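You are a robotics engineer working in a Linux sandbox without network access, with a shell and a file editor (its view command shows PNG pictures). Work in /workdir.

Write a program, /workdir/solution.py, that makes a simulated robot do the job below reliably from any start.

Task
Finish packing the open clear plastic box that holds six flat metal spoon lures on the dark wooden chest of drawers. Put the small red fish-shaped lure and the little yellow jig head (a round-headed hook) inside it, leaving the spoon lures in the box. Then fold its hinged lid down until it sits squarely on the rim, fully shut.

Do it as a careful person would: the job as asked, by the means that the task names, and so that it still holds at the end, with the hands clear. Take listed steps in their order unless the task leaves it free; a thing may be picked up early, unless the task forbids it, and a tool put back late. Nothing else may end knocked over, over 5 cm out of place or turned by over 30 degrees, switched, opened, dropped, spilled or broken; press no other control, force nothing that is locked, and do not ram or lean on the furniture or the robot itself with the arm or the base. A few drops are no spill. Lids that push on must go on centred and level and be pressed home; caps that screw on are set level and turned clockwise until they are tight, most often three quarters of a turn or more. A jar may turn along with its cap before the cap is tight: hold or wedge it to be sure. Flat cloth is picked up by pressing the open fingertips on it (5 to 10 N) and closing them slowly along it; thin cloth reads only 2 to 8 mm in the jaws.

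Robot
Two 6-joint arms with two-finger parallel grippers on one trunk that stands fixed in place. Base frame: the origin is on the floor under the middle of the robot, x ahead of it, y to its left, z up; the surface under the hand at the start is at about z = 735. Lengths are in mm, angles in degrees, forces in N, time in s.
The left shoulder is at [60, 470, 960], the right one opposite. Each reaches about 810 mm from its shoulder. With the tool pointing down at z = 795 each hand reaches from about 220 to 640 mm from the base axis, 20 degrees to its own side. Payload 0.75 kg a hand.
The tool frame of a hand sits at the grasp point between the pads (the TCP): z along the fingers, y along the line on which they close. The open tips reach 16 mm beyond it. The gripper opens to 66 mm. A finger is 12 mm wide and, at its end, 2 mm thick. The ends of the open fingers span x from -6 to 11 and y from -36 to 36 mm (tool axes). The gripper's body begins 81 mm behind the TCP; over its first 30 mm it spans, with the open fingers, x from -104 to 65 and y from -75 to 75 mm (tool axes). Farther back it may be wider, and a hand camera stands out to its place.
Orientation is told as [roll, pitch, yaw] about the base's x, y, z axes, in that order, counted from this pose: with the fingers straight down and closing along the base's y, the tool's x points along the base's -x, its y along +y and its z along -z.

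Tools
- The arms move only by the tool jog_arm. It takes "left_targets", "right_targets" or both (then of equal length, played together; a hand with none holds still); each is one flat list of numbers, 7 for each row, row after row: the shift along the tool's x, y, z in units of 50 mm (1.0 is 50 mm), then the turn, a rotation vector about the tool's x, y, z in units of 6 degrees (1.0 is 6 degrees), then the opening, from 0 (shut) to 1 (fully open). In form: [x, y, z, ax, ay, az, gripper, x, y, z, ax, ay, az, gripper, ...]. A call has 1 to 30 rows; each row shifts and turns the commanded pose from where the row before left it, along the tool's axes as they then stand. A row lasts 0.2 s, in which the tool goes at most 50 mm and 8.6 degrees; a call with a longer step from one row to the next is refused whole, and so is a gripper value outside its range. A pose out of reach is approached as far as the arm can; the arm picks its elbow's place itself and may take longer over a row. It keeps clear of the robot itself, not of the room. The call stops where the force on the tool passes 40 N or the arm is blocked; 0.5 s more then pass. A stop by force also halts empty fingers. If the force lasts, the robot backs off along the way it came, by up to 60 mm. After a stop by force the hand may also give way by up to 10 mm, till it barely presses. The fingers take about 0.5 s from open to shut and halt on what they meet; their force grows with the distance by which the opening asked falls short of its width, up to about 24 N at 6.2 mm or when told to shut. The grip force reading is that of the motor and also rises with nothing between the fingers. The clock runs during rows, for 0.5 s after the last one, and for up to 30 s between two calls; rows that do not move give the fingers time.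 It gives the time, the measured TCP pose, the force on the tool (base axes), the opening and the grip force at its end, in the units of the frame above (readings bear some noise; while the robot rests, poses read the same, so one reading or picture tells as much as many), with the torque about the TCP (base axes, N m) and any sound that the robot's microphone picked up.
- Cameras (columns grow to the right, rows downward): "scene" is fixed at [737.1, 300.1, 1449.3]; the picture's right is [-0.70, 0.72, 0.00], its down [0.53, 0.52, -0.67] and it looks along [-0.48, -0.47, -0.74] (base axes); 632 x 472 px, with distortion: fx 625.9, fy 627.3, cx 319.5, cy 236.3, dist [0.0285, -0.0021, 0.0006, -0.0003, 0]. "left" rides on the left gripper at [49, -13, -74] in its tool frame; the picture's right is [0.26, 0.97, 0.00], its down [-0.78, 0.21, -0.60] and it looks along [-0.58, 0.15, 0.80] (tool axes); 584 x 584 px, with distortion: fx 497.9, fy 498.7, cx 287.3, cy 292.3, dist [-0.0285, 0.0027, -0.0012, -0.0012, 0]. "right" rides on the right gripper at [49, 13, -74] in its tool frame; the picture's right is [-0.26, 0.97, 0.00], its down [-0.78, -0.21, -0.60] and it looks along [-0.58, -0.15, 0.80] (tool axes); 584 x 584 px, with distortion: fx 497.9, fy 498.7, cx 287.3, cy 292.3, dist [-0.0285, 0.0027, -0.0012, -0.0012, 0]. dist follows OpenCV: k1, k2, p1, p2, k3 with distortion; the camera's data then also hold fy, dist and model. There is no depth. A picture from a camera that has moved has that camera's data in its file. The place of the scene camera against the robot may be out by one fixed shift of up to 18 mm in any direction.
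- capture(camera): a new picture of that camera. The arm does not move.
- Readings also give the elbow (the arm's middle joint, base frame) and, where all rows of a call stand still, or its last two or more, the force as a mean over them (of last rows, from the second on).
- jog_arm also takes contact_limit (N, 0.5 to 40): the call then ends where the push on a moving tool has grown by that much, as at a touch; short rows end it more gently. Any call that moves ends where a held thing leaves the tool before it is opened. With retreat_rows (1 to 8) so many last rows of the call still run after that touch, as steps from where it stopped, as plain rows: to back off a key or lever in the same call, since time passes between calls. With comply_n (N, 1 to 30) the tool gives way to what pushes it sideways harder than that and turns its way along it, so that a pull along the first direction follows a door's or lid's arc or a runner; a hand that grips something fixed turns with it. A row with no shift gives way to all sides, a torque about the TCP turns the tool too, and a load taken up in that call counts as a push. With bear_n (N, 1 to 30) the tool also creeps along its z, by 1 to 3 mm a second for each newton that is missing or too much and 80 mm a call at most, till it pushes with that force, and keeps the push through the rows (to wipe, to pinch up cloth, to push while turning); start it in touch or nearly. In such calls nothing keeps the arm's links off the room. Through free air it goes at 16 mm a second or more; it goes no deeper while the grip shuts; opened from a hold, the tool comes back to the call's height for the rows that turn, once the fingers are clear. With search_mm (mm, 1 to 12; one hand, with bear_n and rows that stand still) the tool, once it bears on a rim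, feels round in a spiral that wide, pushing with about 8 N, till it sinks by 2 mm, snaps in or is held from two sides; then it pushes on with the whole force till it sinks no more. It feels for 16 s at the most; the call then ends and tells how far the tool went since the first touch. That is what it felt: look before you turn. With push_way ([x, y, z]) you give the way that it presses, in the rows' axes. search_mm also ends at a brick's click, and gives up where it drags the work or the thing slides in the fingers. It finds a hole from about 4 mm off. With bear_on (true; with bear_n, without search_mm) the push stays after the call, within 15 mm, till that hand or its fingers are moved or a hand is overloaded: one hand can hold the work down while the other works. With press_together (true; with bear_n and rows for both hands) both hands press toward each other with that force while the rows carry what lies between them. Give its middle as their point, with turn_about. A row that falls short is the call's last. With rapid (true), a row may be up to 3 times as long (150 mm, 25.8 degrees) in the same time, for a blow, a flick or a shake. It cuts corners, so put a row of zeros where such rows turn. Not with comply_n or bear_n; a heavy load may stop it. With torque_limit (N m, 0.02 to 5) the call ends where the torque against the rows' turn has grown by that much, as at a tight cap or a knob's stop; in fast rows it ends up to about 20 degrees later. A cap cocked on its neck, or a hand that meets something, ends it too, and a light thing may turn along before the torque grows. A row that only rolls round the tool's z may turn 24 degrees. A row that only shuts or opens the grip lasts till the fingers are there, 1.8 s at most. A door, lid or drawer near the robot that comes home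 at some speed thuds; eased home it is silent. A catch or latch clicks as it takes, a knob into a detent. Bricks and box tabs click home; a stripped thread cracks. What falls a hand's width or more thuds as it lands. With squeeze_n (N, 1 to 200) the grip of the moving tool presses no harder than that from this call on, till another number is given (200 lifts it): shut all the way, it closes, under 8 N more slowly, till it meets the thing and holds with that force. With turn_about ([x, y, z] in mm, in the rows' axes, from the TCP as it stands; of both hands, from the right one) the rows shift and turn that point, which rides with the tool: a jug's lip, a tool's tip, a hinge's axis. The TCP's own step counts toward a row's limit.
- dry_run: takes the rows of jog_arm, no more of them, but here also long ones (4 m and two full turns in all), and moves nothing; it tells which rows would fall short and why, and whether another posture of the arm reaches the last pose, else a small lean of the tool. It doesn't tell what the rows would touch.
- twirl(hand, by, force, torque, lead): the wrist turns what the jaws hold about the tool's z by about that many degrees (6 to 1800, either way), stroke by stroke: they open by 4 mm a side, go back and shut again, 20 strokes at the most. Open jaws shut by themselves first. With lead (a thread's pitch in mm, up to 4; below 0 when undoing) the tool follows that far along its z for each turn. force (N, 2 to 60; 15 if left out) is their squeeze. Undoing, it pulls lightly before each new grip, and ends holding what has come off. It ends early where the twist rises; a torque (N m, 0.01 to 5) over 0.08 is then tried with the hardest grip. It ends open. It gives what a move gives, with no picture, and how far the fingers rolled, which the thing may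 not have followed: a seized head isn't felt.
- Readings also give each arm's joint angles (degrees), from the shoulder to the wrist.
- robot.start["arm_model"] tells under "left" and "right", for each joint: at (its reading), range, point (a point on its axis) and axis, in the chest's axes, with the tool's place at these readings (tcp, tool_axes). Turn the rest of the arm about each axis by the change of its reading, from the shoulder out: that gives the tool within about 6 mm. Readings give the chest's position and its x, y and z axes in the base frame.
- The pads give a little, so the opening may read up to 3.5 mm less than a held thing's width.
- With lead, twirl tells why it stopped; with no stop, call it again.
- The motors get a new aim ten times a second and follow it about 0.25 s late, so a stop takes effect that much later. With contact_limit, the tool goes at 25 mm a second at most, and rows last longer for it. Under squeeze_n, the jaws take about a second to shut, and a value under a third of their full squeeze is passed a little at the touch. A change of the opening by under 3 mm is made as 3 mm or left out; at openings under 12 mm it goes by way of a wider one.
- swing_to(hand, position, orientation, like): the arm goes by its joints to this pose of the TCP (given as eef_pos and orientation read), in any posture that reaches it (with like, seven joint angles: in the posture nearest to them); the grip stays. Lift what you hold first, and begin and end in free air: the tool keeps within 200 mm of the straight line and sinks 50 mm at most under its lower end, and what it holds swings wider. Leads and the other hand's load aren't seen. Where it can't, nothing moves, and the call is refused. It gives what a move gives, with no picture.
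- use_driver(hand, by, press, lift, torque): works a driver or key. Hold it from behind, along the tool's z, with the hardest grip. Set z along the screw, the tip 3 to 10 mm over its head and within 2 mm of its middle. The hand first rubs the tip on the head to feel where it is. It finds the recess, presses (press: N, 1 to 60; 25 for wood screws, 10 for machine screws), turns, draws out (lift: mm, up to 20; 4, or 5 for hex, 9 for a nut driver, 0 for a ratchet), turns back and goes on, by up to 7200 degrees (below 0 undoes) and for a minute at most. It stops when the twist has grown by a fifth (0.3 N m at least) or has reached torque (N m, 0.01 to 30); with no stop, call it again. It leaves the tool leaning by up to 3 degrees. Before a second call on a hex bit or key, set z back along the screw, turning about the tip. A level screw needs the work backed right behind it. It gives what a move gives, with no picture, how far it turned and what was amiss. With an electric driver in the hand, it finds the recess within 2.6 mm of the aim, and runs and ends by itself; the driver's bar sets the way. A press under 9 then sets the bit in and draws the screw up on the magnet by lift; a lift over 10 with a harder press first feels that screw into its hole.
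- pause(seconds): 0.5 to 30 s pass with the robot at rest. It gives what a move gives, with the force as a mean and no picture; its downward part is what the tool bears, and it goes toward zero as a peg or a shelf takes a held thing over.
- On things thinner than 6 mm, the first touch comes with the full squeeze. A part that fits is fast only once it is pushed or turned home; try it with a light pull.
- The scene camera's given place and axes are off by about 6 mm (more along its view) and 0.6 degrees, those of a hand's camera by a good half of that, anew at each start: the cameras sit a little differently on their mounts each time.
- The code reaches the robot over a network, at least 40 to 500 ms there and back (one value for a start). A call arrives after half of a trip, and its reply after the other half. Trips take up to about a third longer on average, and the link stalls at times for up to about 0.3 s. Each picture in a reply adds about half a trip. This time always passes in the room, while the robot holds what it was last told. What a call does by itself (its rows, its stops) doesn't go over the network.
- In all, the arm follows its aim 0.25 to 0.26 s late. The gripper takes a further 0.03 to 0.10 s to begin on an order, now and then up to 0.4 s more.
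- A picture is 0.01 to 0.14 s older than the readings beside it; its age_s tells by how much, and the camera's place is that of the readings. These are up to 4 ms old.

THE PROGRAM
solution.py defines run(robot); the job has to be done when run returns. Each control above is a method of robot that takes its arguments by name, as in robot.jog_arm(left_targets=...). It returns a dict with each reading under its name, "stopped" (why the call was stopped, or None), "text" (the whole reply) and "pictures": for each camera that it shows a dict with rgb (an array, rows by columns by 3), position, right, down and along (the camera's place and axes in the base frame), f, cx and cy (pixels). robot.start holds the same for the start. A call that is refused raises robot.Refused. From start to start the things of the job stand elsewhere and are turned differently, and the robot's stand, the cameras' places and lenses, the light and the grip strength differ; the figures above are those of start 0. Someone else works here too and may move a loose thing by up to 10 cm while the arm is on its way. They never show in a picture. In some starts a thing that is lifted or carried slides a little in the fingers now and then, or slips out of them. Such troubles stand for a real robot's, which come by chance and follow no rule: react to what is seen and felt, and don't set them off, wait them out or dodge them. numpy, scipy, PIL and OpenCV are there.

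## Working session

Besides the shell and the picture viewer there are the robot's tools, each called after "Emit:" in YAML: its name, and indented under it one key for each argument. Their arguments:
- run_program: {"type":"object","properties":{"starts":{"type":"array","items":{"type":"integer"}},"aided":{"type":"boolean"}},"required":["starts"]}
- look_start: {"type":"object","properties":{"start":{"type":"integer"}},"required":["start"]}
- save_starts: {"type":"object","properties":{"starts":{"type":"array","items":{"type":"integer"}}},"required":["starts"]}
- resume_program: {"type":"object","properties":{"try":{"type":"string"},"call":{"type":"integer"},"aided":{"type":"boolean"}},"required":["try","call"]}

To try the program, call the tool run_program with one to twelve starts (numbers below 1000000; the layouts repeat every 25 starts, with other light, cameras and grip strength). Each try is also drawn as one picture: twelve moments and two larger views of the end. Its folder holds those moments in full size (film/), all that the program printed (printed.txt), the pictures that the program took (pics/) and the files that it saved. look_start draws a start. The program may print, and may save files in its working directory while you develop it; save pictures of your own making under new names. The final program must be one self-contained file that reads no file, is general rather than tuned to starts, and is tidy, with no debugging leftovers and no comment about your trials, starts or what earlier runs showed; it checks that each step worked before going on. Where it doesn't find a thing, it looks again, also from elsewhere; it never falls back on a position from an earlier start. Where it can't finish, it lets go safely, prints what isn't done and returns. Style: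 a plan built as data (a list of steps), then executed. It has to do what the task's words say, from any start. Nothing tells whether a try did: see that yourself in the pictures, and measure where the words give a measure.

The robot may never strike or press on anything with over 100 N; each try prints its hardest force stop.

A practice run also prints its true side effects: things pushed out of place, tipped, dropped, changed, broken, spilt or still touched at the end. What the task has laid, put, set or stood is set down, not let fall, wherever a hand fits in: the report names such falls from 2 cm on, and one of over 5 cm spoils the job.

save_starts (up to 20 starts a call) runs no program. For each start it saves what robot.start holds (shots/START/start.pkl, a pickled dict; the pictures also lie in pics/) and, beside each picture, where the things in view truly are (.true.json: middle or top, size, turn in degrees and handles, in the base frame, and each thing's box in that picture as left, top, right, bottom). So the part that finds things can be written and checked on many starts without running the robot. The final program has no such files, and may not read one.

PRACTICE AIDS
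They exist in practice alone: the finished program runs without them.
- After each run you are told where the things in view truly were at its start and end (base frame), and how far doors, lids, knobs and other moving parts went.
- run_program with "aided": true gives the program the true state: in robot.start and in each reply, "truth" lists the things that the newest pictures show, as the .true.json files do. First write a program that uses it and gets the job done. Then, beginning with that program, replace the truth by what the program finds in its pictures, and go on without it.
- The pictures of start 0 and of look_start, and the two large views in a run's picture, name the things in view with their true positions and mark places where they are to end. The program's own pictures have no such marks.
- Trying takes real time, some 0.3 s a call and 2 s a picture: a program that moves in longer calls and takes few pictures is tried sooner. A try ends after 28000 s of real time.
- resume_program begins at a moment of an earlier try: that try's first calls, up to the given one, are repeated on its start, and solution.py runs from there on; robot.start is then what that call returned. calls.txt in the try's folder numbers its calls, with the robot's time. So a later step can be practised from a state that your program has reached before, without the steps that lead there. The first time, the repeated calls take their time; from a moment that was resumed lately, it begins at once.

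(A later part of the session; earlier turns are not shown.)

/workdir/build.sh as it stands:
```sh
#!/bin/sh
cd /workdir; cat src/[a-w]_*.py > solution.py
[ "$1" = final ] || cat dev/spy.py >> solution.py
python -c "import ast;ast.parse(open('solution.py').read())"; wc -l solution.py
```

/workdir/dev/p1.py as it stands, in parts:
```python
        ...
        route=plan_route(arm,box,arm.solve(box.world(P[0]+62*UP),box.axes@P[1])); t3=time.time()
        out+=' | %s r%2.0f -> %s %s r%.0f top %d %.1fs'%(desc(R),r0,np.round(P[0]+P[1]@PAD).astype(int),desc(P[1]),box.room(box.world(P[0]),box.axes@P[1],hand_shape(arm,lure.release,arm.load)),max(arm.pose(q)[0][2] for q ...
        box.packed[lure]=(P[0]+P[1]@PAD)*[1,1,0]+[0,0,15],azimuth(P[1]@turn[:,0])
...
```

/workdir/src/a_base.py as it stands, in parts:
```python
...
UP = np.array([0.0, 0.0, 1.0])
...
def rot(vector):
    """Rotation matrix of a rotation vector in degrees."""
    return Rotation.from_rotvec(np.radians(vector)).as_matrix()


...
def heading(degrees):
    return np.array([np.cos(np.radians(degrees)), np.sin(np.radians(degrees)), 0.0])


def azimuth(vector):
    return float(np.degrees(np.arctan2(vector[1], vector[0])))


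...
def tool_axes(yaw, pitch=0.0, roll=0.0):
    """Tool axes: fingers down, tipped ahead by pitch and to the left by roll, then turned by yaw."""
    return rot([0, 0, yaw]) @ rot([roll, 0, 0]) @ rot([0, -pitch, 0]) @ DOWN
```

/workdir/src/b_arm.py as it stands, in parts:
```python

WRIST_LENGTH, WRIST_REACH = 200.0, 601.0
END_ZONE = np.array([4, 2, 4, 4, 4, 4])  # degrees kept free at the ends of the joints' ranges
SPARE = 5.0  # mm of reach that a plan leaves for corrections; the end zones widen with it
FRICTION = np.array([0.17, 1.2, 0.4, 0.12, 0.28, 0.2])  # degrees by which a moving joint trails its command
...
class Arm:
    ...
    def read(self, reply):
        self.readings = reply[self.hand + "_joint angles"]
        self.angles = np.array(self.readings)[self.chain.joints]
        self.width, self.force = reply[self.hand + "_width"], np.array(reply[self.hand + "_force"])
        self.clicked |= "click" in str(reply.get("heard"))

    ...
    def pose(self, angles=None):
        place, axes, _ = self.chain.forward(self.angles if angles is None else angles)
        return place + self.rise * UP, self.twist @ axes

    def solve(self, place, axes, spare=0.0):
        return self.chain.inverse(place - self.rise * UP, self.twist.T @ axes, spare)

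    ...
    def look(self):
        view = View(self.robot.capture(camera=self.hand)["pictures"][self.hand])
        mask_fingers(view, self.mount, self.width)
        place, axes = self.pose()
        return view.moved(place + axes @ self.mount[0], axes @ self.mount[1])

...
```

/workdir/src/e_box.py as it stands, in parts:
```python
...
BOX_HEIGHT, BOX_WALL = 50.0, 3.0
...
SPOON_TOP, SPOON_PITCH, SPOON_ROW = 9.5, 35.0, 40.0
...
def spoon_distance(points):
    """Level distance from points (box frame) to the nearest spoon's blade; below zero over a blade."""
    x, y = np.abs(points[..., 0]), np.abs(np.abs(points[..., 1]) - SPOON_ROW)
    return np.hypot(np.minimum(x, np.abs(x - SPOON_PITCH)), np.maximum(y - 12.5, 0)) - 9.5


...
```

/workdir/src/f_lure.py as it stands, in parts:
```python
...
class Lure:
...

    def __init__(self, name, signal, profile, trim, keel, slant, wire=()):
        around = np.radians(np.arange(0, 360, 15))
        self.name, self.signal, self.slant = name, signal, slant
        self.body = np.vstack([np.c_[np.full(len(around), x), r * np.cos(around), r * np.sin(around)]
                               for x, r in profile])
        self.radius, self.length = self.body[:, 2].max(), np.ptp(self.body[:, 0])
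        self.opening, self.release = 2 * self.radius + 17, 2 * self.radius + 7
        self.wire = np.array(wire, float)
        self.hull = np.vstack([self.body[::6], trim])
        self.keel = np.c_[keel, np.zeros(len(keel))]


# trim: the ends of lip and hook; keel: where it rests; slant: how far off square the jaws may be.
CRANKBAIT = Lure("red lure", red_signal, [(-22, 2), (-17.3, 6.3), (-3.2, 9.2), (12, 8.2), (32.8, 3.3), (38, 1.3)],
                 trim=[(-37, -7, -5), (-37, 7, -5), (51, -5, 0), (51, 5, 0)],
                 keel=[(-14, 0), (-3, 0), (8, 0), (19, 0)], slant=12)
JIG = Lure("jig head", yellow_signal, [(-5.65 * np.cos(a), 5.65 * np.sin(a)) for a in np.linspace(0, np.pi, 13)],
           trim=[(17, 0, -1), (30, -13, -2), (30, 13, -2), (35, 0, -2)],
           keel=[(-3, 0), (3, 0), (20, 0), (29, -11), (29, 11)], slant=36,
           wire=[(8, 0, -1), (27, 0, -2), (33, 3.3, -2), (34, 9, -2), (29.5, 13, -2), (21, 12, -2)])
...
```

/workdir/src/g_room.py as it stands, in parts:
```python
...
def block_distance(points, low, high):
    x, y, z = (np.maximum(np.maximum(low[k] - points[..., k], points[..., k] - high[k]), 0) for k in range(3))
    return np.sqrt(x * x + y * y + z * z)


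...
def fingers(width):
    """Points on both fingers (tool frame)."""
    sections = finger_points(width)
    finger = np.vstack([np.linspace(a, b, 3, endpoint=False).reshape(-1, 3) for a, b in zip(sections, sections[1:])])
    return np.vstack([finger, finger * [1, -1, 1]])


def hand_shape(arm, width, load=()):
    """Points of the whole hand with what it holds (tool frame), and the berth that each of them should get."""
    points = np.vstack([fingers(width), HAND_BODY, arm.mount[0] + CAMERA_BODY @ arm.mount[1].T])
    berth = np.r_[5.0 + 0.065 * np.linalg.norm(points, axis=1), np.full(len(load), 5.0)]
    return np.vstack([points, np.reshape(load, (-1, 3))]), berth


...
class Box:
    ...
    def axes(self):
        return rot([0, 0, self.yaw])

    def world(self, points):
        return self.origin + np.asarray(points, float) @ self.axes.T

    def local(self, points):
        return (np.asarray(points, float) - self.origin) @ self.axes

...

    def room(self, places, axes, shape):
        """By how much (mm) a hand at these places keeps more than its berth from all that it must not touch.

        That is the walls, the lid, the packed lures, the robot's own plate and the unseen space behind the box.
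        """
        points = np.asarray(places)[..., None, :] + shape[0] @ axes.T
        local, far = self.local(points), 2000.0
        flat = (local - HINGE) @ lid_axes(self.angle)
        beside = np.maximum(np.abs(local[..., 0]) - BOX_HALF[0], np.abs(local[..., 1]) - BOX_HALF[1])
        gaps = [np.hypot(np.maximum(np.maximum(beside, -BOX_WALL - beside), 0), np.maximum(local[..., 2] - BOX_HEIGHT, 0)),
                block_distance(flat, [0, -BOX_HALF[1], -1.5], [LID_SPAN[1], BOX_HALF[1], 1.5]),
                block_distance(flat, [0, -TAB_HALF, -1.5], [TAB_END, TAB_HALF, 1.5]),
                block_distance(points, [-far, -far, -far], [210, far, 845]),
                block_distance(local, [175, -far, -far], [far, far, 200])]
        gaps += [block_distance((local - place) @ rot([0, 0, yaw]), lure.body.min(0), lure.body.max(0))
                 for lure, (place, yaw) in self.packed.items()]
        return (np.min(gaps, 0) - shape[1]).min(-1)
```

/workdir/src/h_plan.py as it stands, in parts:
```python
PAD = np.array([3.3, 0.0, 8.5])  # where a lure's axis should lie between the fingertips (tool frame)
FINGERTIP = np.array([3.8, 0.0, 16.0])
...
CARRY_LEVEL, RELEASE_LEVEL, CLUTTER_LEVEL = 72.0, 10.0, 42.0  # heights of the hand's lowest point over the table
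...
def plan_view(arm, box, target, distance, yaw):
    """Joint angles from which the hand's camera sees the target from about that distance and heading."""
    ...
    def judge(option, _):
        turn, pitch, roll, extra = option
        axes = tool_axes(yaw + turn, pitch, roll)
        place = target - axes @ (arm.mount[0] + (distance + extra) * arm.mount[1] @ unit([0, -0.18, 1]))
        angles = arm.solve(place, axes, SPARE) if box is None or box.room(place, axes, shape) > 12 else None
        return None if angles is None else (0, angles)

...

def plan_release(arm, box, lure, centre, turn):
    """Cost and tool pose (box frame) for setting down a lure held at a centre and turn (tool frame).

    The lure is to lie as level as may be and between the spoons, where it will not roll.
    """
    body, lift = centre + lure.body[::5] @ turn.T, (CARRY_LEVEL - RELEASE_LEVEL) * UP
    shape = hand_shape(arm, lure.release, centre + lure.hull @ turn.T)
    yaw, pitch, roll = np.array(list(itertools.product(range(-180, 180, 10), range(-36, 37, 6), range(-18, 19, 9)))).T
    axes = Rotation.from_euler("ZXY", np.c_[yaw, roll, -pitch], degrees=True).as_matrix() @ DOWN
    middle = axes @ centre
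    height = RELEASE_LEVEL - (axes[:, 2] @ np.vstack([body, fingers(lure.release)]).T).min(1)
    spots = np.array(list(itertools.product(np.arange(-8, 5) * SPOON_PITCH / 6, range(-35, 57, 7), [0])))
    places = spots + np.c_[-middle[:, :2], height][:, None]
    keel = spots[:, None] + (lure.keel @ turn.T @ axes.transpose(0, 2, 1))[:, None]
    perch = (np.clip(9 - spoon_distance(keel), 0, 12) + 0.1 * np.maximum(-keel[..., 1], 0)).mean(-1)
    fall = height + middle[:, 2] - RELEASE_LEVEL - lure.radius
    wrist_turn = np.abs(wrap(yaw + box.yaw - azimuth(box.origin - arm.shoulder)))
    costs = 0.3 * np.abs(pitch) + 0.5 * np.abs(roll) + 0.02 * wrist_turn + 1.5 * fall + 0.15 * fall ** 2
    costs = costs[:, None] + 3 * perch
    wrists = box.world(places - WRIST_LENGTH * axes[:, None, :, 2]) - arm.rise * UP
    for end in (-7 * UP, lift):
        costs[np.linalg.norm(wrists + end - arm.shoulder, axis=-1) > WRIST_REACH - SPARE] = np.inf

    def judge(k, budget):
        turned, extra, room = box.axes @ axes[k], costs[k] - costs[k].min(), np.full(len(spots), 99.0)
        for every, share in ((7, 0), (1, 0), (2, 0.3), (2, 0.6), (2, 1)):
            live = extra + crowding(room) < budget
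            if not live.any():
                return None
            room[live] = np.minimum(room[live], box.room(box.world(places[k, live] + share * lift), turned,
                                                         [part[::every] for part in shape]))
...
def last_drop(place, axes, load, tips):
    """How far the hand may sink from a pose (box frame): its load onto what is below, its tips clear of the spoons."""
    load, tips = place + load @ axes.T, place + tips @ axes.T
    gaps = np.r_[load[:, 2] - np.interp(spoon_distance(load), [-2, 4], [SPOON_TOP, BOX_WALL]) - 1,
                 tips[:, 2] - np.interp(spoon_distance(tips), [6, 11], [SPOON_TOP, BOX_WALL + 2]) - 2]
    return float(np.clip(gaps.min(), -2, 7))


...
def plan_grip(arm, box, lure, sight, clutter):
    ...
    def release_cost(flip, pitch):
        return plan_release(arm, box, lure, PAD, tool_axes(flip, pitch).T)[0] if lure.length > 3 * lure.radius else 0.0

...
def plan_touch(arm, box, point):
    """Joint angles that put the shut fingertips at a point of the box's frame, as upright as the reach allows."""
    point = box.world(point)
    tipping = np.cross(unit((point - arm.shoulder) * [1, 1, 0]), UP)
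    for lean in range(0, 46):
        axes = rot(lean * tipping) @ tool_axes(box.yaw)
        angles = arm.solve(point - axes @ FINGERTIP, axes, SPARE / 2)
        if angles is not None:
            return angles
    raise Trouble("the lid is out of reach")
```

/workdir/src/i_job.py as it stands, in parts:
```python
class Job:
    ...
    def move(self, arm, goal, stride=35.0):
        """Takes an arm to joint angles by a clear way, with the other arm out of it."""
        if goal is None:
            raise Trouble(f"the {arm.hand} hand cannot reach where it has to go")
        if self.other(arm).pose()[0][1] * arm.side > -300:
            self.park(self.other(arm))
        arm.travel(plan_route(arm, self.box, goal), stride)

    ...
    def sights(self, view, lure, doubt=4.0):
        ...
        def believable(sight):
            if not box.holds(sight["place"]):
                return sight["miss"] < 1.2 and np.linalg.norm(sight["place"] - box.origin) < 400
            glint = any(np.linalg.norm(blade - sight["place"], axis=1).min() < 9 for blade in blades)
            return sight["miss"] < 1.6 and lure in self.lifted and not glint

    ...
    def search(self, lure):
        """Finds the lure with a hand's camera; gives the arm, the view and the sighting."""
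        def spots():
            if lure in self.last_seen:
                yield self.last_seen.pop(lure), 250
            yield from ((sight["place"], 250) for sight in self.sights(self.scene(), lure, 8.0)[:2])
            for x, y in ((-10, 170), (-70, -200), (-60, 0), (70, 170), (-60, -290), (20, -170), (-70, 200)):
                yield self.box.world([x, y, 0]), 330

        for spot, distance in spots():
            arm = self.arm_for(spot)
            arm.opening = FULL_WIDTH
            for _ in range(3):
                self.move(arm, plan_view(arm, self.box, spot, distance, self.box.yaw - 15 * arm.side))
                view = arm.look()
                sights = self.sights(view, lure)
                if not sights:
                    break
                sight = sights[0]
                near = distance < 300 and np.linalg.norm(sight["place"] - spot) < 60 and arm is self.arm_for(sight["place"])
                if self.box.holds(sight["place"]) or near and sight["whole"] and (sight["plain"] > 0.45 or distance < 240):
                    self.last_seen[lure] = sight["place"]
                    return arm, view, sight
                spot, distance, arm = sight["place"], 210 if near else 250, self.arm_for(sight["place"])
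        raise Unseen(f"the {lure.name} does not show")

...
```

```bash
cd /workdir && python - <<'E'
def sub(p,*pairs):
    s=open(p).read()
    for a,b in pairs:
        assert s.count(a)==1,(p,a,s.count(a))
        s=s.replace(a,b)
    open(p,'w').write(s)
sub('src/b_arm.py',
("WRIST_LENGTH, WRIST_REACH = 200.0, 601.0\n","WRIST_LENGTH, WRIST_REACH = 200.0, 601.0\nEASY_REACH = 565.0  # farther out, the joints' friction reads as a large force\n"),
('''    def solve(self, place, axes, spare=0.0):''','''    def stretch(self, place, axes):
        """Distance from shoulder to wrist at one or many tool poses."""
        return np.linalg.norm(place - self.rise * UP - WRIST_LENGTH * axes[..., 2] - self.shoulder, axis=-1)

    def solve(self, place, axes, spare=0.0):'''))
sub('src/f_lure.py',
('''keel=[(-3, 0), (3, 0), (20, 0), (29, -11), (29, 11)], slant=36,''','''keel=[(20, 0), (29, -11), (29, 11)] + [11 * heading(a)[:2] for a in range(0, 360, 45)], slant=36,'''),
("keel: where it rests;","keel: where it needs free floor;"))
sub('src/g_room.py',("lure.body.min(0), lure.body.max(0))","lure.hull.min(0), lure.hull.max(0))"))
sub('src/h_plan.py',
("        return None if angles is None else (0, angles)","        return None if angles is None else (0.5 * max(0, arm.stretch(place, axes) - EASY_REACH), angles)"),
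('''    body, lift = centre + lure.body[::5] @ turn.T, (CARRY_LEVEL - RELEASE_LEVEL) * UP
    shape = hand_shape(arm, lure.release, centre + lure.hull @ turn.T)
''','''    load, lift = centre + lure.hull @ turn.T, (CARRY_LEVEL - RELEASE_LEVEL) * UP
    shape = hand_shape(arm, lure.release, load)
'''),
("np.vstack([body, fingers(lure.release)])","np.vstack([load, fingers(lure.release)])"),
('''    costs = costs[:, None] + 3 * perch
    wrists = box.world(places - WRIST_LENGTH * axes[:, None, :, 2]) - arm.rise * UP
    for end in (-7 * UP, lift):
        costs[np.linalg.norm(wrists + end - arm.shoulder, axis=-1) > WRIST_REACH - SPARE] = np.inf
''','''    stretch = np.maximum(*(arm.stretch(box.world(places + end), (box.axes @ axes)[:, None]) for end in (-7 * UP, lift)))
    costs = costs[:, None] + lure.perch_cost * perch + 0.3 * np.maximum(stretch - EASY_REACH, 0)
    costs[stretch > WRIST_REACH - SPARE] = np.inf
'''),
('''    """How far the hand may sink from a pose (box frame): its load onto what is below, its tips clear of the spoons."""
    load, tips = place + load @ axes.T, place + tips @ axes.T
    gaps = np.r_[load[:, 2] - np.interp(spoon_distance(load), [-2, 4], [SPOON_TOP, BOX_WALL]) - 1,
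                 tips[:, 2] - np.interp(spoon_distance(tips), [6, 11], [SPOON_TOP, BOX_WALL + 2]) - 2]
    return float(np.clip(gaps.min(), -2, 7))''','''    """How far the hand is to sink from a pose (box frame): till it bears lightly on the floor, or is just over a spoon."""
    load, tips = place + load @ axes.T, place + tips @ axes.T
    gaps = np.r_[load[:, 2] - np.interp(spoon_distance(load), [-2, 4], [SPOON_TOP, BOX_WALL - 6]),
                 tips[:, 2] - np.interp(spoon_distance(tips), [3, 8], [SPOON_TOP + 2, BOX_WALL - 6])]
    return max(float(gaps.min()), -2.0)'''),
('''        return plan_release(arm, box, lure, PAD, tool_axes(flip, pitch).T)[0] if lure.length > 3 * lure.radius else 0.0''','''        return plan_release(arm, box, lure, PAD, tool_axes(flip, pitch).T)[0]'''),
('''        angles = arm.solve(point - axes @ FINGERTIP, axes, SPARE / 2)
        if angles is not None:
            return angles''','''        place = point - axes @ FINGERTIP
        angles = arm.solve(place, axes) if arm.stretch(place, axes) < EASY_REACH + 0.7 * lean else None
        if angles is not None:
            return angles'''))
sub('src/f_lure.py',
("def __init__(self, name, signal, profile, trim, keel, slant, wire=()):","def __init__(self, name, signal, profile, trim, keel, perch_cost, slant, wire=()):"),
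("self.name, self.signal, self.slant = name, signal, slant","self.name, self.signal, self.perch_cost, self.slant = name, signal, perch_cost, slant"),
("(19, 0)], slant=12)","(19, 0)], perch_cost=3, slant=12)"),
("range(0, 360, 45)], slant=36,","range(0, 360, 45)],\n           perch_cost=8, slant=36,"))
sub('src/i_job.py',
('''                return sight["miss"] < 1.2 and np.linalg.norm(sight["place"] - box.origin) < 400
''','''                x, y, _ = box.local(sight["place"])
                return sight["miss"] < 1.2 and abs(x) < 230 and abs(y) < 380
'''),
('''                self.move(arm, plan_view(arm, self.box, spot, distance, self.box.yaw - 15 * arm.side))
                view = arm.look()
''','''                stand = plan_view(arm, self.box, spot, distance, self.box.yaw - 15 * arm.side)
                if stand is None:
                    break
                self.move(arm, stand)
                view = arm.look()
'''))
E
python - <<'E'
s=open('/workdir/dev/p1.py').read()
s=s.replace("out+=' | %s r%2.0f -> %s %s r%.0f top %d %.1fs'%(","out+=' | %s r%2.0f -> %s %s r%.0f d%.0f h%4.0f t%3.0f s%.0f %.0fs'%(").replace("max(arm.pose(q)[0][2] for q in route)-735,","last_drop(*P,arm.load,fingers(lure.release)),azimuth(P[1]@turn[:,0]),np.degrees(np.arcsin((P[1]@turn)[2,0])),arm.stretch(box.world(P[0]),box.axes@P[1]),")
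open('/workdir/dev/p1.py','w').write(s)
E
cd /workdir; python dev/p1.py
```

```text
Still running in the background as job /tmp/bash_jobs.1000/da320399b9f3 (pid 4808).
```

```bash
sleep 60; cat /tmp/bash_jobs.1000/da320399b9f3/stdout /tmp/bash_jobs.1000/da320399b9f3/stderr; top -bn1 | head -12
```

```text
 0 485  -90 | y 165 p -8 r  5 r 1 -> [-18  42  26] y  90 p-24 r  0 r-1 d5 h -90 t 16 s581 7s | y  48 p  0 r  0 r 9 -> [18  0 19] y-180 p-24 r  0 r2 d11 h   0 t 24 s512 18s
 1 385  -90 | y  19 p  0 r  0 r 8 -> [-18  42  19] y -90 p  6 r  0 r1 d-0 h -90 t  6 s585 2s | y  59 p  0 r  0 r 6 -> [18  0 19] y 170 p-24 r  0 r-0 d11 h   3 t 23 s460 20s
 2 485  -90 | y -43 p 16 r  0 r22 -> [18 28 25] y -90 p 26 r 21 r-2 d0 h -84 t 13 s573 7s | y  49 p  0 r  0 r74 -> [-18   0  18] y-180 p -6 r  0 r3 d13 h-180 t -6 s534 7s
 3 385  -90 | y   5 p  8 r -5 r 5 -> [-18  42  19] y -90 p 12 r  0 r-0 d-1 h -90 t  4 s564 2s | y  57 p  0 r  0 r 9 -> [23  7 19] y 160 p-24 r  0 r1 d-1 h -20 t 24 s483 23s
 4 485  -90 | y-143 p -8 r  5 r 4 -> [-18  42  25] y  90 p-24 r  0 r-1 d5 h -94 t 16 s581 7s | y -68 p  0 r  0 r37 -> [18  0 19] y-180 p-24 r  0 r2 d11 h   0 t 24 s512 17s
 5 435  -90 | y 166 p -8 r  0 r19 -> [-18  42  19] y  90 p-12 r  0 r0 d-0 h -90 t  4 s586 4s | y -82 p  0 r  0 r50 -> [18  0 19] y-180 p-24 r  0 r2 d11 h   0 t 24 s479 23s
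 6 435 -140 | y  40 p  0 r  0 r17 -> [-18  35  33] y -90 p 30 r  0 r1 d12 h -90 t 30 s584 9s | y -12 p  0 r  0 r32 -> [18  0 19] y-180 p-24 r  0 r2 d11 h   0 t 24 s441 23s
 7 435  -90 | y-167 p -8 r  0 r22 -> [-18  42  19] y  90 p-12 r  0 r0 d-0 h -90 t  4 s586 6s | y 119 p  0 r  0 r59 -> [18  0 19] y-180 p-24 r  0 r2 d11 h   0 t 24 s478 23s
 8 435  -90 | y 135 p-16 r -5 r14 -> [ 0  7 21] y 153 p-23 r 10 r2 d-2 h 147 t -9 s580 3s | y -94 p-16 r  0 r48 -> [-23  -7  20] y  58 p 12 r  9 r-2 d12 h  55 t 28 s489 37s
 9 435  -90 | y 166 p -8 r  0 r12 -> [-18  42  19] y  90 p-12 r  0 r-0 d-1 h  90 t -4 s586 4s | y 168 p  0 r  0 r11 -> [18  0 19] y 160 p-24 r  0 r5 d12 h  -7 t 23 s502 17s
10 435  -90 | y -93 p -8 r  0 r 8 -> [-18  42  19] y  90 p-12 r  0 r0 d-0 h -90 t  4 s586 5s | y 116 p  0 r  0 r62 -> [18  0 19] y-180 p-24 r  0 r2 d11 h   0 t 24 s479 23s
11 385  -90 | y -71 p  0 r  0 r26 -> [-18  42  19] y -90 p  6 r  0 r1 d-0 h -90 t  6 s585 4s | y -98 p  0 r  0 r57 -> [23  7 19] y 160 p-24 r  0 r1 d-1 h -20 t 24 s483 29s
12 435  -90 | y-116 p -8 r  0 r30 -> [-18  42  19] y  90 p-12 r  0 r-0 d-1 h  90 t -4 s586 6s | y  53 p  0 r  0 r48 -> [18  7 19] y 170 p-24 r  0 r3 d4 h -10 t 24 s494 18s
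13 435  -90 | y -75 p -8 r  0 r 9 -> [-18  42  19] y  90 p-12 r  0 r0 d-0 h -90 t  4 s586 5s | y -95 p  0 r  0 r58 -> [18  0 19] y-180 p-24 r  0 r2 d11 h   0 t 24 s479 26s
14 435 -140 | y -68 p  0 r  0 r23 -> [-18  35  33] y -90 p 30 r  0 r1 d12 h -90 t 30 s584 8s | y 158 p  8 r  0 r15 -> [23  0 19] y 170 p-24 r  0 r1 d12 h   4 t 31 s456 26s
15 485  -90 | y  31 p  0 r  0 r25 -> [-18  42  30] y  90 p-24 r  0 r1 d9 h -90 t 24 s581 9s | y  65 p  0 r  0 r 8 -> [18  0 19] y-180 p-24 r  0 r2 d11 h   0 t 24 s512 17s
16 435  -90 | y  14 p -8 r  0 r34 -> [-18  42  19] y  90 p-12 r  0 r-0 d-1 h  90 t -4 s586 6s | y  68 p  0 r  0 r38 -> [18  7 19] y 170 p-24 r  0 r3 d4 h -10 t 24 s494 17s
17 435  -90 | y -58 p -8 r  0 r11 -> [-18  42  19] y  90 p-12 r  0 r-1 d-1 h  94 t -4 s586 5s | y -15 p  0 r  0 r 9 -> [18  0 19] y 160 p-24 r  0 r4 d12 h   6 t 22 s502 14s
18 435  -90 | y 159 p -8 r  0 r14 -> [-18  42  19] y  90 p-12 r  0 r0 d-0 h -90 t  4 s586 4s | y-170 p  8 r  0 r 8 -> [18  0 19] y-180 p-24 r  0 r2 d11 h  -0 t 32 s479 22s
19 435  -90 | y 133 p-15 r 10 r 4 -> [-18  42  19] y  90 p-12 r  0 r-0 d-1 h  90 t  4 s586 2s | y-140 p  0 r  0 r14 -> [18  7 19] y-180 p-24 r  0 r2 d4 h -26 t 22 s483 17s
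20 435  -90 | y  42 p -8 r  0 r17 -> [-18  42  19] y  90 p-12 r  0 r0 d-0 h -90 t  4 s586 5s | y-164 p  8 r  0 r 9 -> [18  0 19] y-180 p-24 r  0 r2 d11 h   0 t 32 s479 21s
21 435 -140 | y 102 p -8 r  0 r 3 -> [-18  35  29] y  90 p-30 r  0 r-2 d9 h  94 t-22 s579 5s | y -99 p  0 r  0 r45 -> [18  0 19] y-180 p-24 r  0 r1 d11 h   0 t 24 s441 14s
22 485  -90 | y 151 p -8 r  0 r16 -> [-18  42  25] y  90 p-24 r  0 r-2 d5 h -94 t 16 s581 4s | y  25 p  0 r  0 r19 -> [18  0 19] y-180 p-24 r  0 r2 d11 h   0 t 24 s512 9s
23 435  -90 | y 143 p-16 r  0 r44 -> [ 0  7 21] y 153 p-23 r 10 r2 d-2 h 147 t -9 s580 4s | y  37 p-16 r  0 r10 -> [-23  -7  20] y  58 p 12 r  9 r-2 d12 h  55 t 28 s489 27s
24 385  -90 | y  24 p  8 r  0 r 9 -> [-18  42  19] y -90 p 12 r  0 r-0 d-1 h -90 t  4 s564 3s | y  34 p  0 r  0 r 8 -> [23  7 19] y 160 p-24 r  0 r1 d-1 h -20 t 24 s483 13s
top - 21:28:42 up  3:05,  0 users,  load average: 0.88, 1.03, 0.89
Tasks: 81 total, 1 running, 79 sleep, 0 d-sleep, 0 stopped, 1 zombie
%Cpu(s):  0.0 us,  2.4 sy,  0.0 ni, 97.6 id,  0.0 wa,  0.0 hi,  0.0 si,  0.0 st 
MiB Mem :   3984.7 total,   3649.7 free,    302.8 used,    258.0 buff/cache     
MiB Swap:      0.0 total,      0.0 free,      0.0 used.   3682.0 avail Mem 

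  PID USER      PR  NI    VIRT    RES    SHR S  %CPU  %MEM     TIME+ COMMAND
    1 root      10 -10   65468  13524  10124 S   0.0   0.3   0:44.15 process_a+
    2 root      20   0       0      0      0 S   0.0   0.0   0:00.00 kthreadd
    3 root      20   0       0      0      0 S   0.0   0.0   0:00.00 pool_work+
    4 root       0 -20       0      0      0 I   0.0   0.0   0:00.00 kworker/R+
    5 root       0 -20       0      0      0 I   0.0   0.0   0:00.00 kworker/R+
```

```bash
cd /workdir && cat > dev/sub.py <<'E'
def sub(p,*pairs):
    s=open('/workdir/src/'+p).read()
    for a,b in pairs:
        assert s.count(a)==1,(p,a,s.count(a))
        s=s.replace(a,b)
    open('/workdir/src/'+p,'w').write(s)
E
python - <<'E'
exec(open('/workdir/dev/sub.py').read())
sub('g_room.py',("lure.hull.min(0), lure.hull.max(0))","lure.body.min(0), lure.body.max(0))"),
('''    def room(self, places''','''    def free_floor(self, points):
        """Level distance from points (box frame) to the nearest spoon or packed lure, its hook included."""
        distance = spoon_distance(points)
        for lure, (place, yaw) in self.packed.items():
            along = (points - place) * [1, 1, 0] @ rot([0, 0, yaw])
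            ends = lure.hull.min(0) * [1, 0, 0], lure.hull.max(0) * [1, 0, 0]
            distance = np.minimum(distance, block_distance(along, *ends) - 0.6 * lure.radius)
        return distance

    def room(self, places'''))
sub('h_plan.py',
("def plan_release(arm, box, lure, centre, turn):","def plan_release(arm, box, lure, centre, turn, yaw_step=10):"),
("    yaw, pitch, roll = np.array(list(itertools.product(range(-180, 180, 10), range(-36, 37, 6), range(-18, 19, 9)))).T\n",
"    turns = itertools.product(range(-180, 180, yaw_step), range(-36, 37, 6), range(-18, 19, 9))\n    yaw, pitch, roll = np.array(list(turns)).T\n"),
("np.clip(9 - spoon_distance(keel), 0, 12)","np.clip(9 - box.free_floor(keel), 0, 12)"),
("tool_axes(flip, pitch).T)[0]","tool_axes(flip, pitch).T, yaw_step=30)[0]"),
)
E
cat > dev/p2.sh <<'E'
cd /workdir
sed 's/range(25)/range(0,25,2)/' dev/p1.py > /tmp/pa.py; sed 's/range(25)/range(1,25,2)/' dev/p1.py > /tmp/pb.py
export OMP_NUM_THREADS=1 OPENBLAS_NUM_THREADS=1
python /tmp/pa.py > /tmp/pa.txt & python /tmp/pb.py > /tmp/pb.txt; wait; sort -n /tmp/pa.txt /tmp/pb.txt
E
sh dev/p2.sh
```

```text
 0 485  -90 | y 165 p -8 r  5 r 1 -> [-18  42  26] y  90 p-24 r  0 r-1 d5 h -90 t 16 s581 2s | y  48 p  0 r  0 r 9 -> [18  0 19] y-180 p-24 r  0 r2 d11 h   0 t 24 s512 4s
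 1 385  -90 | y  19 p  0 r  0 r 8 -> [-18  42  19] y -90 p  6 r  0 r1 d-0 h -90 t  6 s585 1s | y  59 p  0 r  0 r 6 -> [12  0 19] y 160 p-18 r  0 r3 d8 h  -7 t 18 s477 5s
 2 485  -90 | y -56 p  0 r  5 r 9 -> [-18  42  30] y -90 p 24 r  0 r1 d9 h -77 t 22 s586 2s | y-131 p  8 r  0 r71 -> [23  0 19] y-180 p-24 r  0 r1 d13 h   0 t 32 s517 5s
 3 385  -90 | y   5 p  8 r -5 r 5 -> [-18  42  19] y -90 p 12 r  0 r-0 d-1 h -90 t  4 s564 1s | y  57 p  0 r  0 r 9 -> [12  0 19] y 170 p-18 r  0 r1 d8 h -10 t 18 s467 5s
 4 485  -90 | y-152 p  0 r  5 r 5 -> [-18  42  30] y  90 p-24 r  0 r2 d10 h -86 t 24 s581 2s | y -68 p  0 r  0 r37 -> [18  7 19] y 170 p-24 r  0 r1 d4 h -10 t 24 s526 4s
 5 435  -90 | y 166 p -8 r  0 r19 -> [-18  42  19] y  90 p-12 r  0 r0 d-0 h -90 t  4 s586 1s | y -82 p  0 r  0 r50 -> [18  0 19] y-180 p-24 r  0 r2 d11 h   0 t 24 s479 5s
 6 435 -140 | y  40 p  0 r  0 r17 -> [-18  35  33] y -90 p 30 r  0 r1 d12 h -90 t 30 s584 3s | y -12 p  0 r  0 r32 -> [18  0 19] y-180 p-24 r  0 r2 d11 h   0 t 24 s441 5s
 7 435  -90 | y-167 p -8 r  0 r22 -> [-18  42  19] y  90 p-12 r  0 r0 d-0 h -90 t  4 s586 2s | y 119 p  0 r  0 r59 -> [18  0 19] y-180 p-24 r  0 r2 d11 h   0 t 24 s478 5s
 8 435  -90 | y 135 p-16 r -5 r14 -> [ 0  7 21] y 153 p-23 r 10 r2 d-2 h 147 t -9 s580 1s | y -94 p  0 r  0 r31 -> [-41  -7  20] y-168 p 12 r -9 r-2 d-2 h-168 t 12 s520 8s
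 9 435  -90 | y 166 p -8 r  0 r12 -> [-18  42  19] y  90 p-12 r  0 r-0 d-1 h  90 t -4 s586 1s | y 168 p  0 r  0 r11 -> [18  7 19] y 150 p-24 r  0 r5 d9 h -17 t 23 s521 4s
10 435  -90 | y -93 p -8 r  0 r 8 -> [-18  42  19] y  90 p-12 r  0 r0 d-0 h -90 t  4 s586 2s | y 116 p  0 r  0 r62 -> [18  0 19] y-180 p-24 r  0 r2 d11 h   0 t 24 s479 5s
11 385  -90 | y -71 p  0 r  0 r26 -> [-18  42  19] y -90 p  6 r  0 r1 d-0 h -90 t  6 s585 1s | y -98 p  8 r  0 r60 -> [23  0 19] y-180 p-24 r  0 r1 d13 h   0 t 32 s452 6s
12 435  -90 | y-116 p -8 r  0 r30 -> [-18  42  19] y  90 p-12 r  0 r-0 d-1 h  90 t -4 s586 2s | y  53 p  0 r  0 r48 -> [18  7 19] y 160 p-24 r  0 r5 d6 h -20 t 24 s507 4s
13 435  -90 | y -75 p -8 r  0 r 9 -> [-18  42  19] y  90 p-12 r  0 r0 d-0 h -90 t  4 s586 2s | y -95 p  0 r  0 r58 -> [18  0 19] y-180 p-24 r  0 r2 d11 h   0 t 24 s479 5s
14 435 -140 | y -68 p  0 r  0 r23 -> [-18  35  33] y -90 p 30 r  0 r1 d12 h -90 t 30 s584 3s | y 158 p  8 r  0 r15 -> [18  0 19] y 170 p-24 r  0 r3 d11 h   4 t 31 s452 6s
15 485  -90 | y  31 p  0 r  0 r25 -> [-18  42  30] y  90 p-24 r  0 r1 d9 h -90 t 24 s581 3s | y  65 p  0 r  0 r 8 -> [18  0 19] y-180 p-24 r  0 r2 d11 h   0 t 24 s512 4s
16 435  -90 | y  14 p -8 r  0 r34 -> [-18  42  19] y  90 p-12 r  0 r-0 d-1 h  90 t -4 s586 2s | y  68 p  0 r  0 r38 -> [18  7 19] y 160 p-24 r  0 r5 d6 h -20 t 24 s507 4s
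17 435  -90 | y -58 p -8 r  0 r11 -> [-18  42  19] y  90 p-12 r  0 r-1 d-1 h  94 t -4 s586 2s | y -15 p  0 r  0 r 9 -> [18  0 19] y 150 p-24 r  0 r4 d13 h  -4 t 22 s517 4s
18 435  -90 | y 159 p -8 r  0 r14 -> [-18  42  19] y  90 p-12 r  0 r0 d-0 h -90 t  4 s586 1s | y-170 p  8 r  0 r 8 -> [18  7 19] y 170 p-24 r  0 r3 d4 h -10 t 32 s494 5s
19 435  -90 | y 133 p-15 r 10 r 4 -> [-18  42  19] y  90 p-12 r  0 r-0 d-1 h  90 t  4 s586 1s | y-140 p  0 r  0 r14 -> [18  7 19] y 150 p-24 r  0 r5 d9 h -56 t 22 s521 4s
20 435  -90 | y  42 p -8 r  0 r17 -> [-18  42  19] y  90 p-12 r  0 r0 d-0 h -90 t  4 s586 2s | y-164 p  8 r  0 r 9 -> [18  7 19] y 170 p-24 r  0 r3 d4 h -10 t 32 s494 5s
21 435 -140 | y 102 p -8 r  0 r 3 -> [-18  35  29] y  90 p-30 r  0 r-2 d9 h  94 t-22 s579 2s | y -99 p  0 r  0 r45 -> [18  7 19] y 160 p-24 r  0 r5 d6 h -20 t 24 s468 5s
22 485  -90 | y 151 p -8 r  0 r16 -> [-18  42  25] y  90 p-24 r  0 r-2 d5 h -94 t 16 s581 2s | y  25 p  0 r  0 r19 -> [18  7 19] y 170 p-24 r  0 r4 d4 h -10 t 24 s526 4s
23 435  -90 | y 143 p-16 r  0 r44 -> [ 0  7 21] y 153 p-23 r 10 r2 d-2 h 147 t -9 s580 2s | y  37 p  0 r  0 r41 -> [-12  49  18] y  50 p  6 r  0 r-0 d-2 h  50 t  6 s537 9s
24 385  -90 | y  24 p  8 r  0 r 9 -> [-18  42  19] y -90 p 12 r  0 r-0 d-1 h -90 t  4 s564 1s | y  34 p  0 r  0 r 8 -> [12  0 19] y 170 p-18 r  0 r1 d8 h -10 t 18 s467 4s
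```

```bash
cd /workdir && python - <<'E'
exec(open('/workdir/dev/sub.py').read())
sub('h_plan.py',
("    perch = (np.clip(9 - box.free_floor(keel), 0, 12) + 0.1 * np.maximum(-keel[..., 1], 0)).mean(-1)\n",
"    perch = 4 * np.clip(9 - box.free_floor(keel), 0, 12).mean(-1) + np.abs(np.abs(spots[:, 1]) - lure.lane)\n"),
("costs[:, None] + lure.perch_cost * perch +","costs[:, None] + perch +"),
("np.interp(spoon_distance(tips), [3, 8]","np.interp(spoon_distance(tips), [2, 7]"),
("The lure is to lie as level as may be and between the spoons, where it will not roll.","The lure is to lie as level as may be, in its lane and between the spoons, where it will not roll."),
)
sub('f_lure.py',
("keel, perch_cost, slant, wire","keel, lane, slant, wire"),
("self.perch_cost, self.slant = name, signal, perch_cost, slant","self.lane, self.slant = name, signal, lane, slant"),
("perch_cost=3,","lane=SPOON_ROW,"),("perch_cost=8,","lane=0,"),
("# trim: the ends of lip and hook; keel: where it needs free floor; slant: how far off square the jaws may be.",
"# trim: the ends of lip and hook; keel: where it needs free floor; lane: how far from the box's middle line it is to lie;\n# slant: how far off square the jaws may be."))
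E
sh dev/p2.sh
```

```text
 0 485  -90 | y 165 p -8 r  5 r 1 -> [-18  42  26] y  90 p-24 r  0 r-1 d5 h -90 t 16 s581 2s | y  48 p  0 r  0 r 9 -> [18  0 19] y 170 p-24 r  0 r4 d11 h -10 t 24 s522 3s
 1 385  -90 | y  19 p  0 r  0 r 8 -> [-18  42  19] y -90 p  6 r  0 r1 d-0 h -90 t  6 s585 1s | y  59 p  0 r  0 r 6 -> [12  0 19] y 160 p-18 r  0 r3 d11 h  -7 t 18 s477 4s
 2 485  -90 | y -56 p  0 r  5 r 9 -> [-18  42  30] y -90 p 24 r  0 r1 d9 h -77 t 22 s586 2s | y-131 p  0 r  0 r76 -> [23  0 19] y 160 p-24 r  0 r1 d13 h -20 t 24 s539 6s
 3 385  -90 | y   5 p  8 r -5 r 5 -> [-18  42  19] y -90 p 12 r  0 r-0 d-1 h -90 t  4 s564 1s | y  57 p  0 r  0 r 9 -> [12  0 19] y 160 p-18 r  0 r3 d11 h -20 t 18 s477 5s
 4 485  -90 | y-152 p  0 r  5 r 5 -> [-18  42  30] y  90 p-24 r  0 r2 d10 h -86 t 24 s581 3s | y -68 p  0 r  0 r37 -> [18  0 19] y 160 p-24 r  0 r4 d13 h -20 t 24 s534 6s
 5 435  -90 | y 166 p -8 r  0 r19 -> [-18  42  19] y  90 p-12 r  0 r0 d-0 h -90 t  4 s586 2s | y -82 p  0 r  0 r50 -> [18  0 19] y 170 p-24 r  0 r4 d11 h -10 t 24 s490 7s
 6 435 -140 | y  40 p  0 r  0 r17 -> [-18  42  33] y -90 p 30 r  0 r-0 d12 h -90 t 30 s577 3s | y -12 p  0 r  0 r32 -> [18  0 19] y 170 p-24 r  0 r4 d11 h -10 t 24 s451 6s
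 7 435  -90 | y-167 p -8 r  0 r22 -> [-18  42  19] y  90 p-12 r  0 r0 d-0 h -90 t  4 s586 2s | y 119 p  0 r  0 r59 -> [18  0 19] y 170 p-24 r  0 r4 d11 h -10 t 24 s489 7s
 8 435  -90 | y 135 p-16 r -5 r14 -> [-18  42  19] y  90 p-12 r  0 r-1 d-0 h  86 t  4 s586 1s | y  86 p  0 r  0 r47 -> [18  0 19] y 160 p-24 r  0 r7 d13 h -20 t 24 s502 5s
 9 435  -90 | y 166 p -8 r  0 r12 -> [-18  42  19] y  90 p-12 r  0 r-0 d-1 h  90 t -4 s586 2s | y 168 p  0 r  0 r11 -> [18  0 19] y 160 p-24 r  0 r5 d13 h  -7 t 23 s502 5s
10 435  -90 | y -93 p -8 r  0 r 8 -> [-18  42  19] y  90 p-12 r  0 r0 d-0 h -90 t  4 s586 2s | y 116 p  0 r  0 r62 -> [18  0 19] y 170 p-24 r  0 r4 d11 h -10 t 24 s490 8s
11 385  -90 | y -71 p  0 r  0 r26 -> [-18  42  19] y -90 p  6 r  0 r1 d-0 h -90 t  6 s585 2s | y -98 p  0 r  0 r57 -> [12  0 19] y 160 p-18 r  0 r3 d11 h -20 t 18 s477 8s
12 435  -90 | y-116 p -8 r  0 r30 -> [-18  42  19] y  90 p-12 r  0 r-0 d-1 h  90 t -4 s586 3s | y  53 p  0 r  0 r48 -> [18  0 19] y 160 p-24 r  0 r5 d13 h -20 t 24 s502 6s
13 435  -90 | y -75 p -8 r  0 r 9 -> [-18  42  19] y  90 p-12 r  0 r0 d-0 h -90 t  4 s586 2s | y -95 p  0 r  0 r58 -> [18  0 19] y 170 p-24 r  0 r4 d11 h -10 t 24 s490 7s
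14 435 -140 | y -68 p  0 r  0 r23 -> [-18  42  33] y -90 p 30 r  0 r-0 d12 h -90 t 30 s577 4s | y 158 p  8 r  0 r15 -> [12  0 19] y 160 p-18 r  0 r3 d11 h  -7 t 25 s470 7s
15 485  -90 | y  31 p  0 r  0 r25 -> [-18  42  30] y  90 p-24 r  0 r1 d9 h -90 t 24 s581 4s | y  65 p  0 r  0 r 8 -> [18  0 19] y 170 p-24 r  0 r4 d11 h -10 t 24 s522 6s
16 435  -90 | y  14 p -8 r  0 r34 -> [-18  42  19] y  90 p-12 r  0 r-0 d-1 h  90 t -4 s586 2s | y  68 p  0 r  0 r38 -> [18  0 19] y 160 p-24 r  0 r5 d13 h -20 t 24 s502 5s
17 435  -90 | y -58 p -8 r  0 r11 -> [-18  42  19] y  90 p-12 r  0 r-1 d-1 h  94 t -4 s586 2s | y -15 p  0 r  0 r 9 -> [18  0 19] y 150 p-24 r  0 r4 d13 h  -4 t 22 s517 5s
18 435  -90 | y 159 p -8 r  0 r14 -> [-18  42  19] y  90 p-12 r  0 r0 d-0 h -90 t  4 s586 2s | y-170 p  8 r  0 r 8 -> [18  0 19] y 170 p-24 r  0 r4 d11 h -10 t 32 s490 7s
19 435  -90 | y 133 p-15 r 10 r 4 -> [-18  42  19] y  90 p-12 r  0 r-0 d-1 h  90 t  4 s586 1s | y  15 p  0 r  0 r46 -> [-18   0  18] y -89 p  0 r  0 r2 d6 h -90 t  0 s518 5s
20 435  -90 | y  42 p -8 r  0 r17 -> [-18  42  19] y  90 p-12 r  0 r0 d-0 h -90 t  4 s586 2s | y-164 p  8 r  0 r 9 -> [12  0 19] y 160 p-18 r  0 r3 d11 h -20 t 26 s507 7s
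21 435 -140 | y 102 p -8 r  0 r 3 -> [-18  35  29] y  90 p-30 r  0 r-2 d9 h  94 t-22 s579 2s | y -99 p  0 r  0 r45 -> [18  0 19] y 150 p-24 r  0 r5 d13 h -30 t 24 s478 7s
22 485  -90 | y 151 p -8 r  0 r16 -> [-18  42  25] y  90 p-24 r  0 r-2 d5 h -94 t 16 s581 2s | y  25 p  0 r  0 r19 -> [18  0 19] y 170 p-24 r  0 r5 d11 h -10 t 24 s522 5s
23 435  -90 | y 143 p-16 r  0 r44 -> [-18  42  19] y  90 p-12 r  0 r-1 d-0 h  86 t  4 s586 2s | y-131 p  0 r  0 r26 -> [18  0 19] y 160 p-24 r  0 r7 d13 h -33 t 23 s502 5s
24 385  -90 | y  24 p  8 r  0 r 9 -> [-18  42  19] y -90 p 12 r  0 r-0 d-1 h -90 t  4 s564 1s | y  34 p  0 r  0 r 8 -> [12  0 19] y 160 p-18 r  0 r3 d11 h -20 t 18 s477 4s
```

```bash
cd /workdir && ./build.sh
```

```text
1372 solution.py
```

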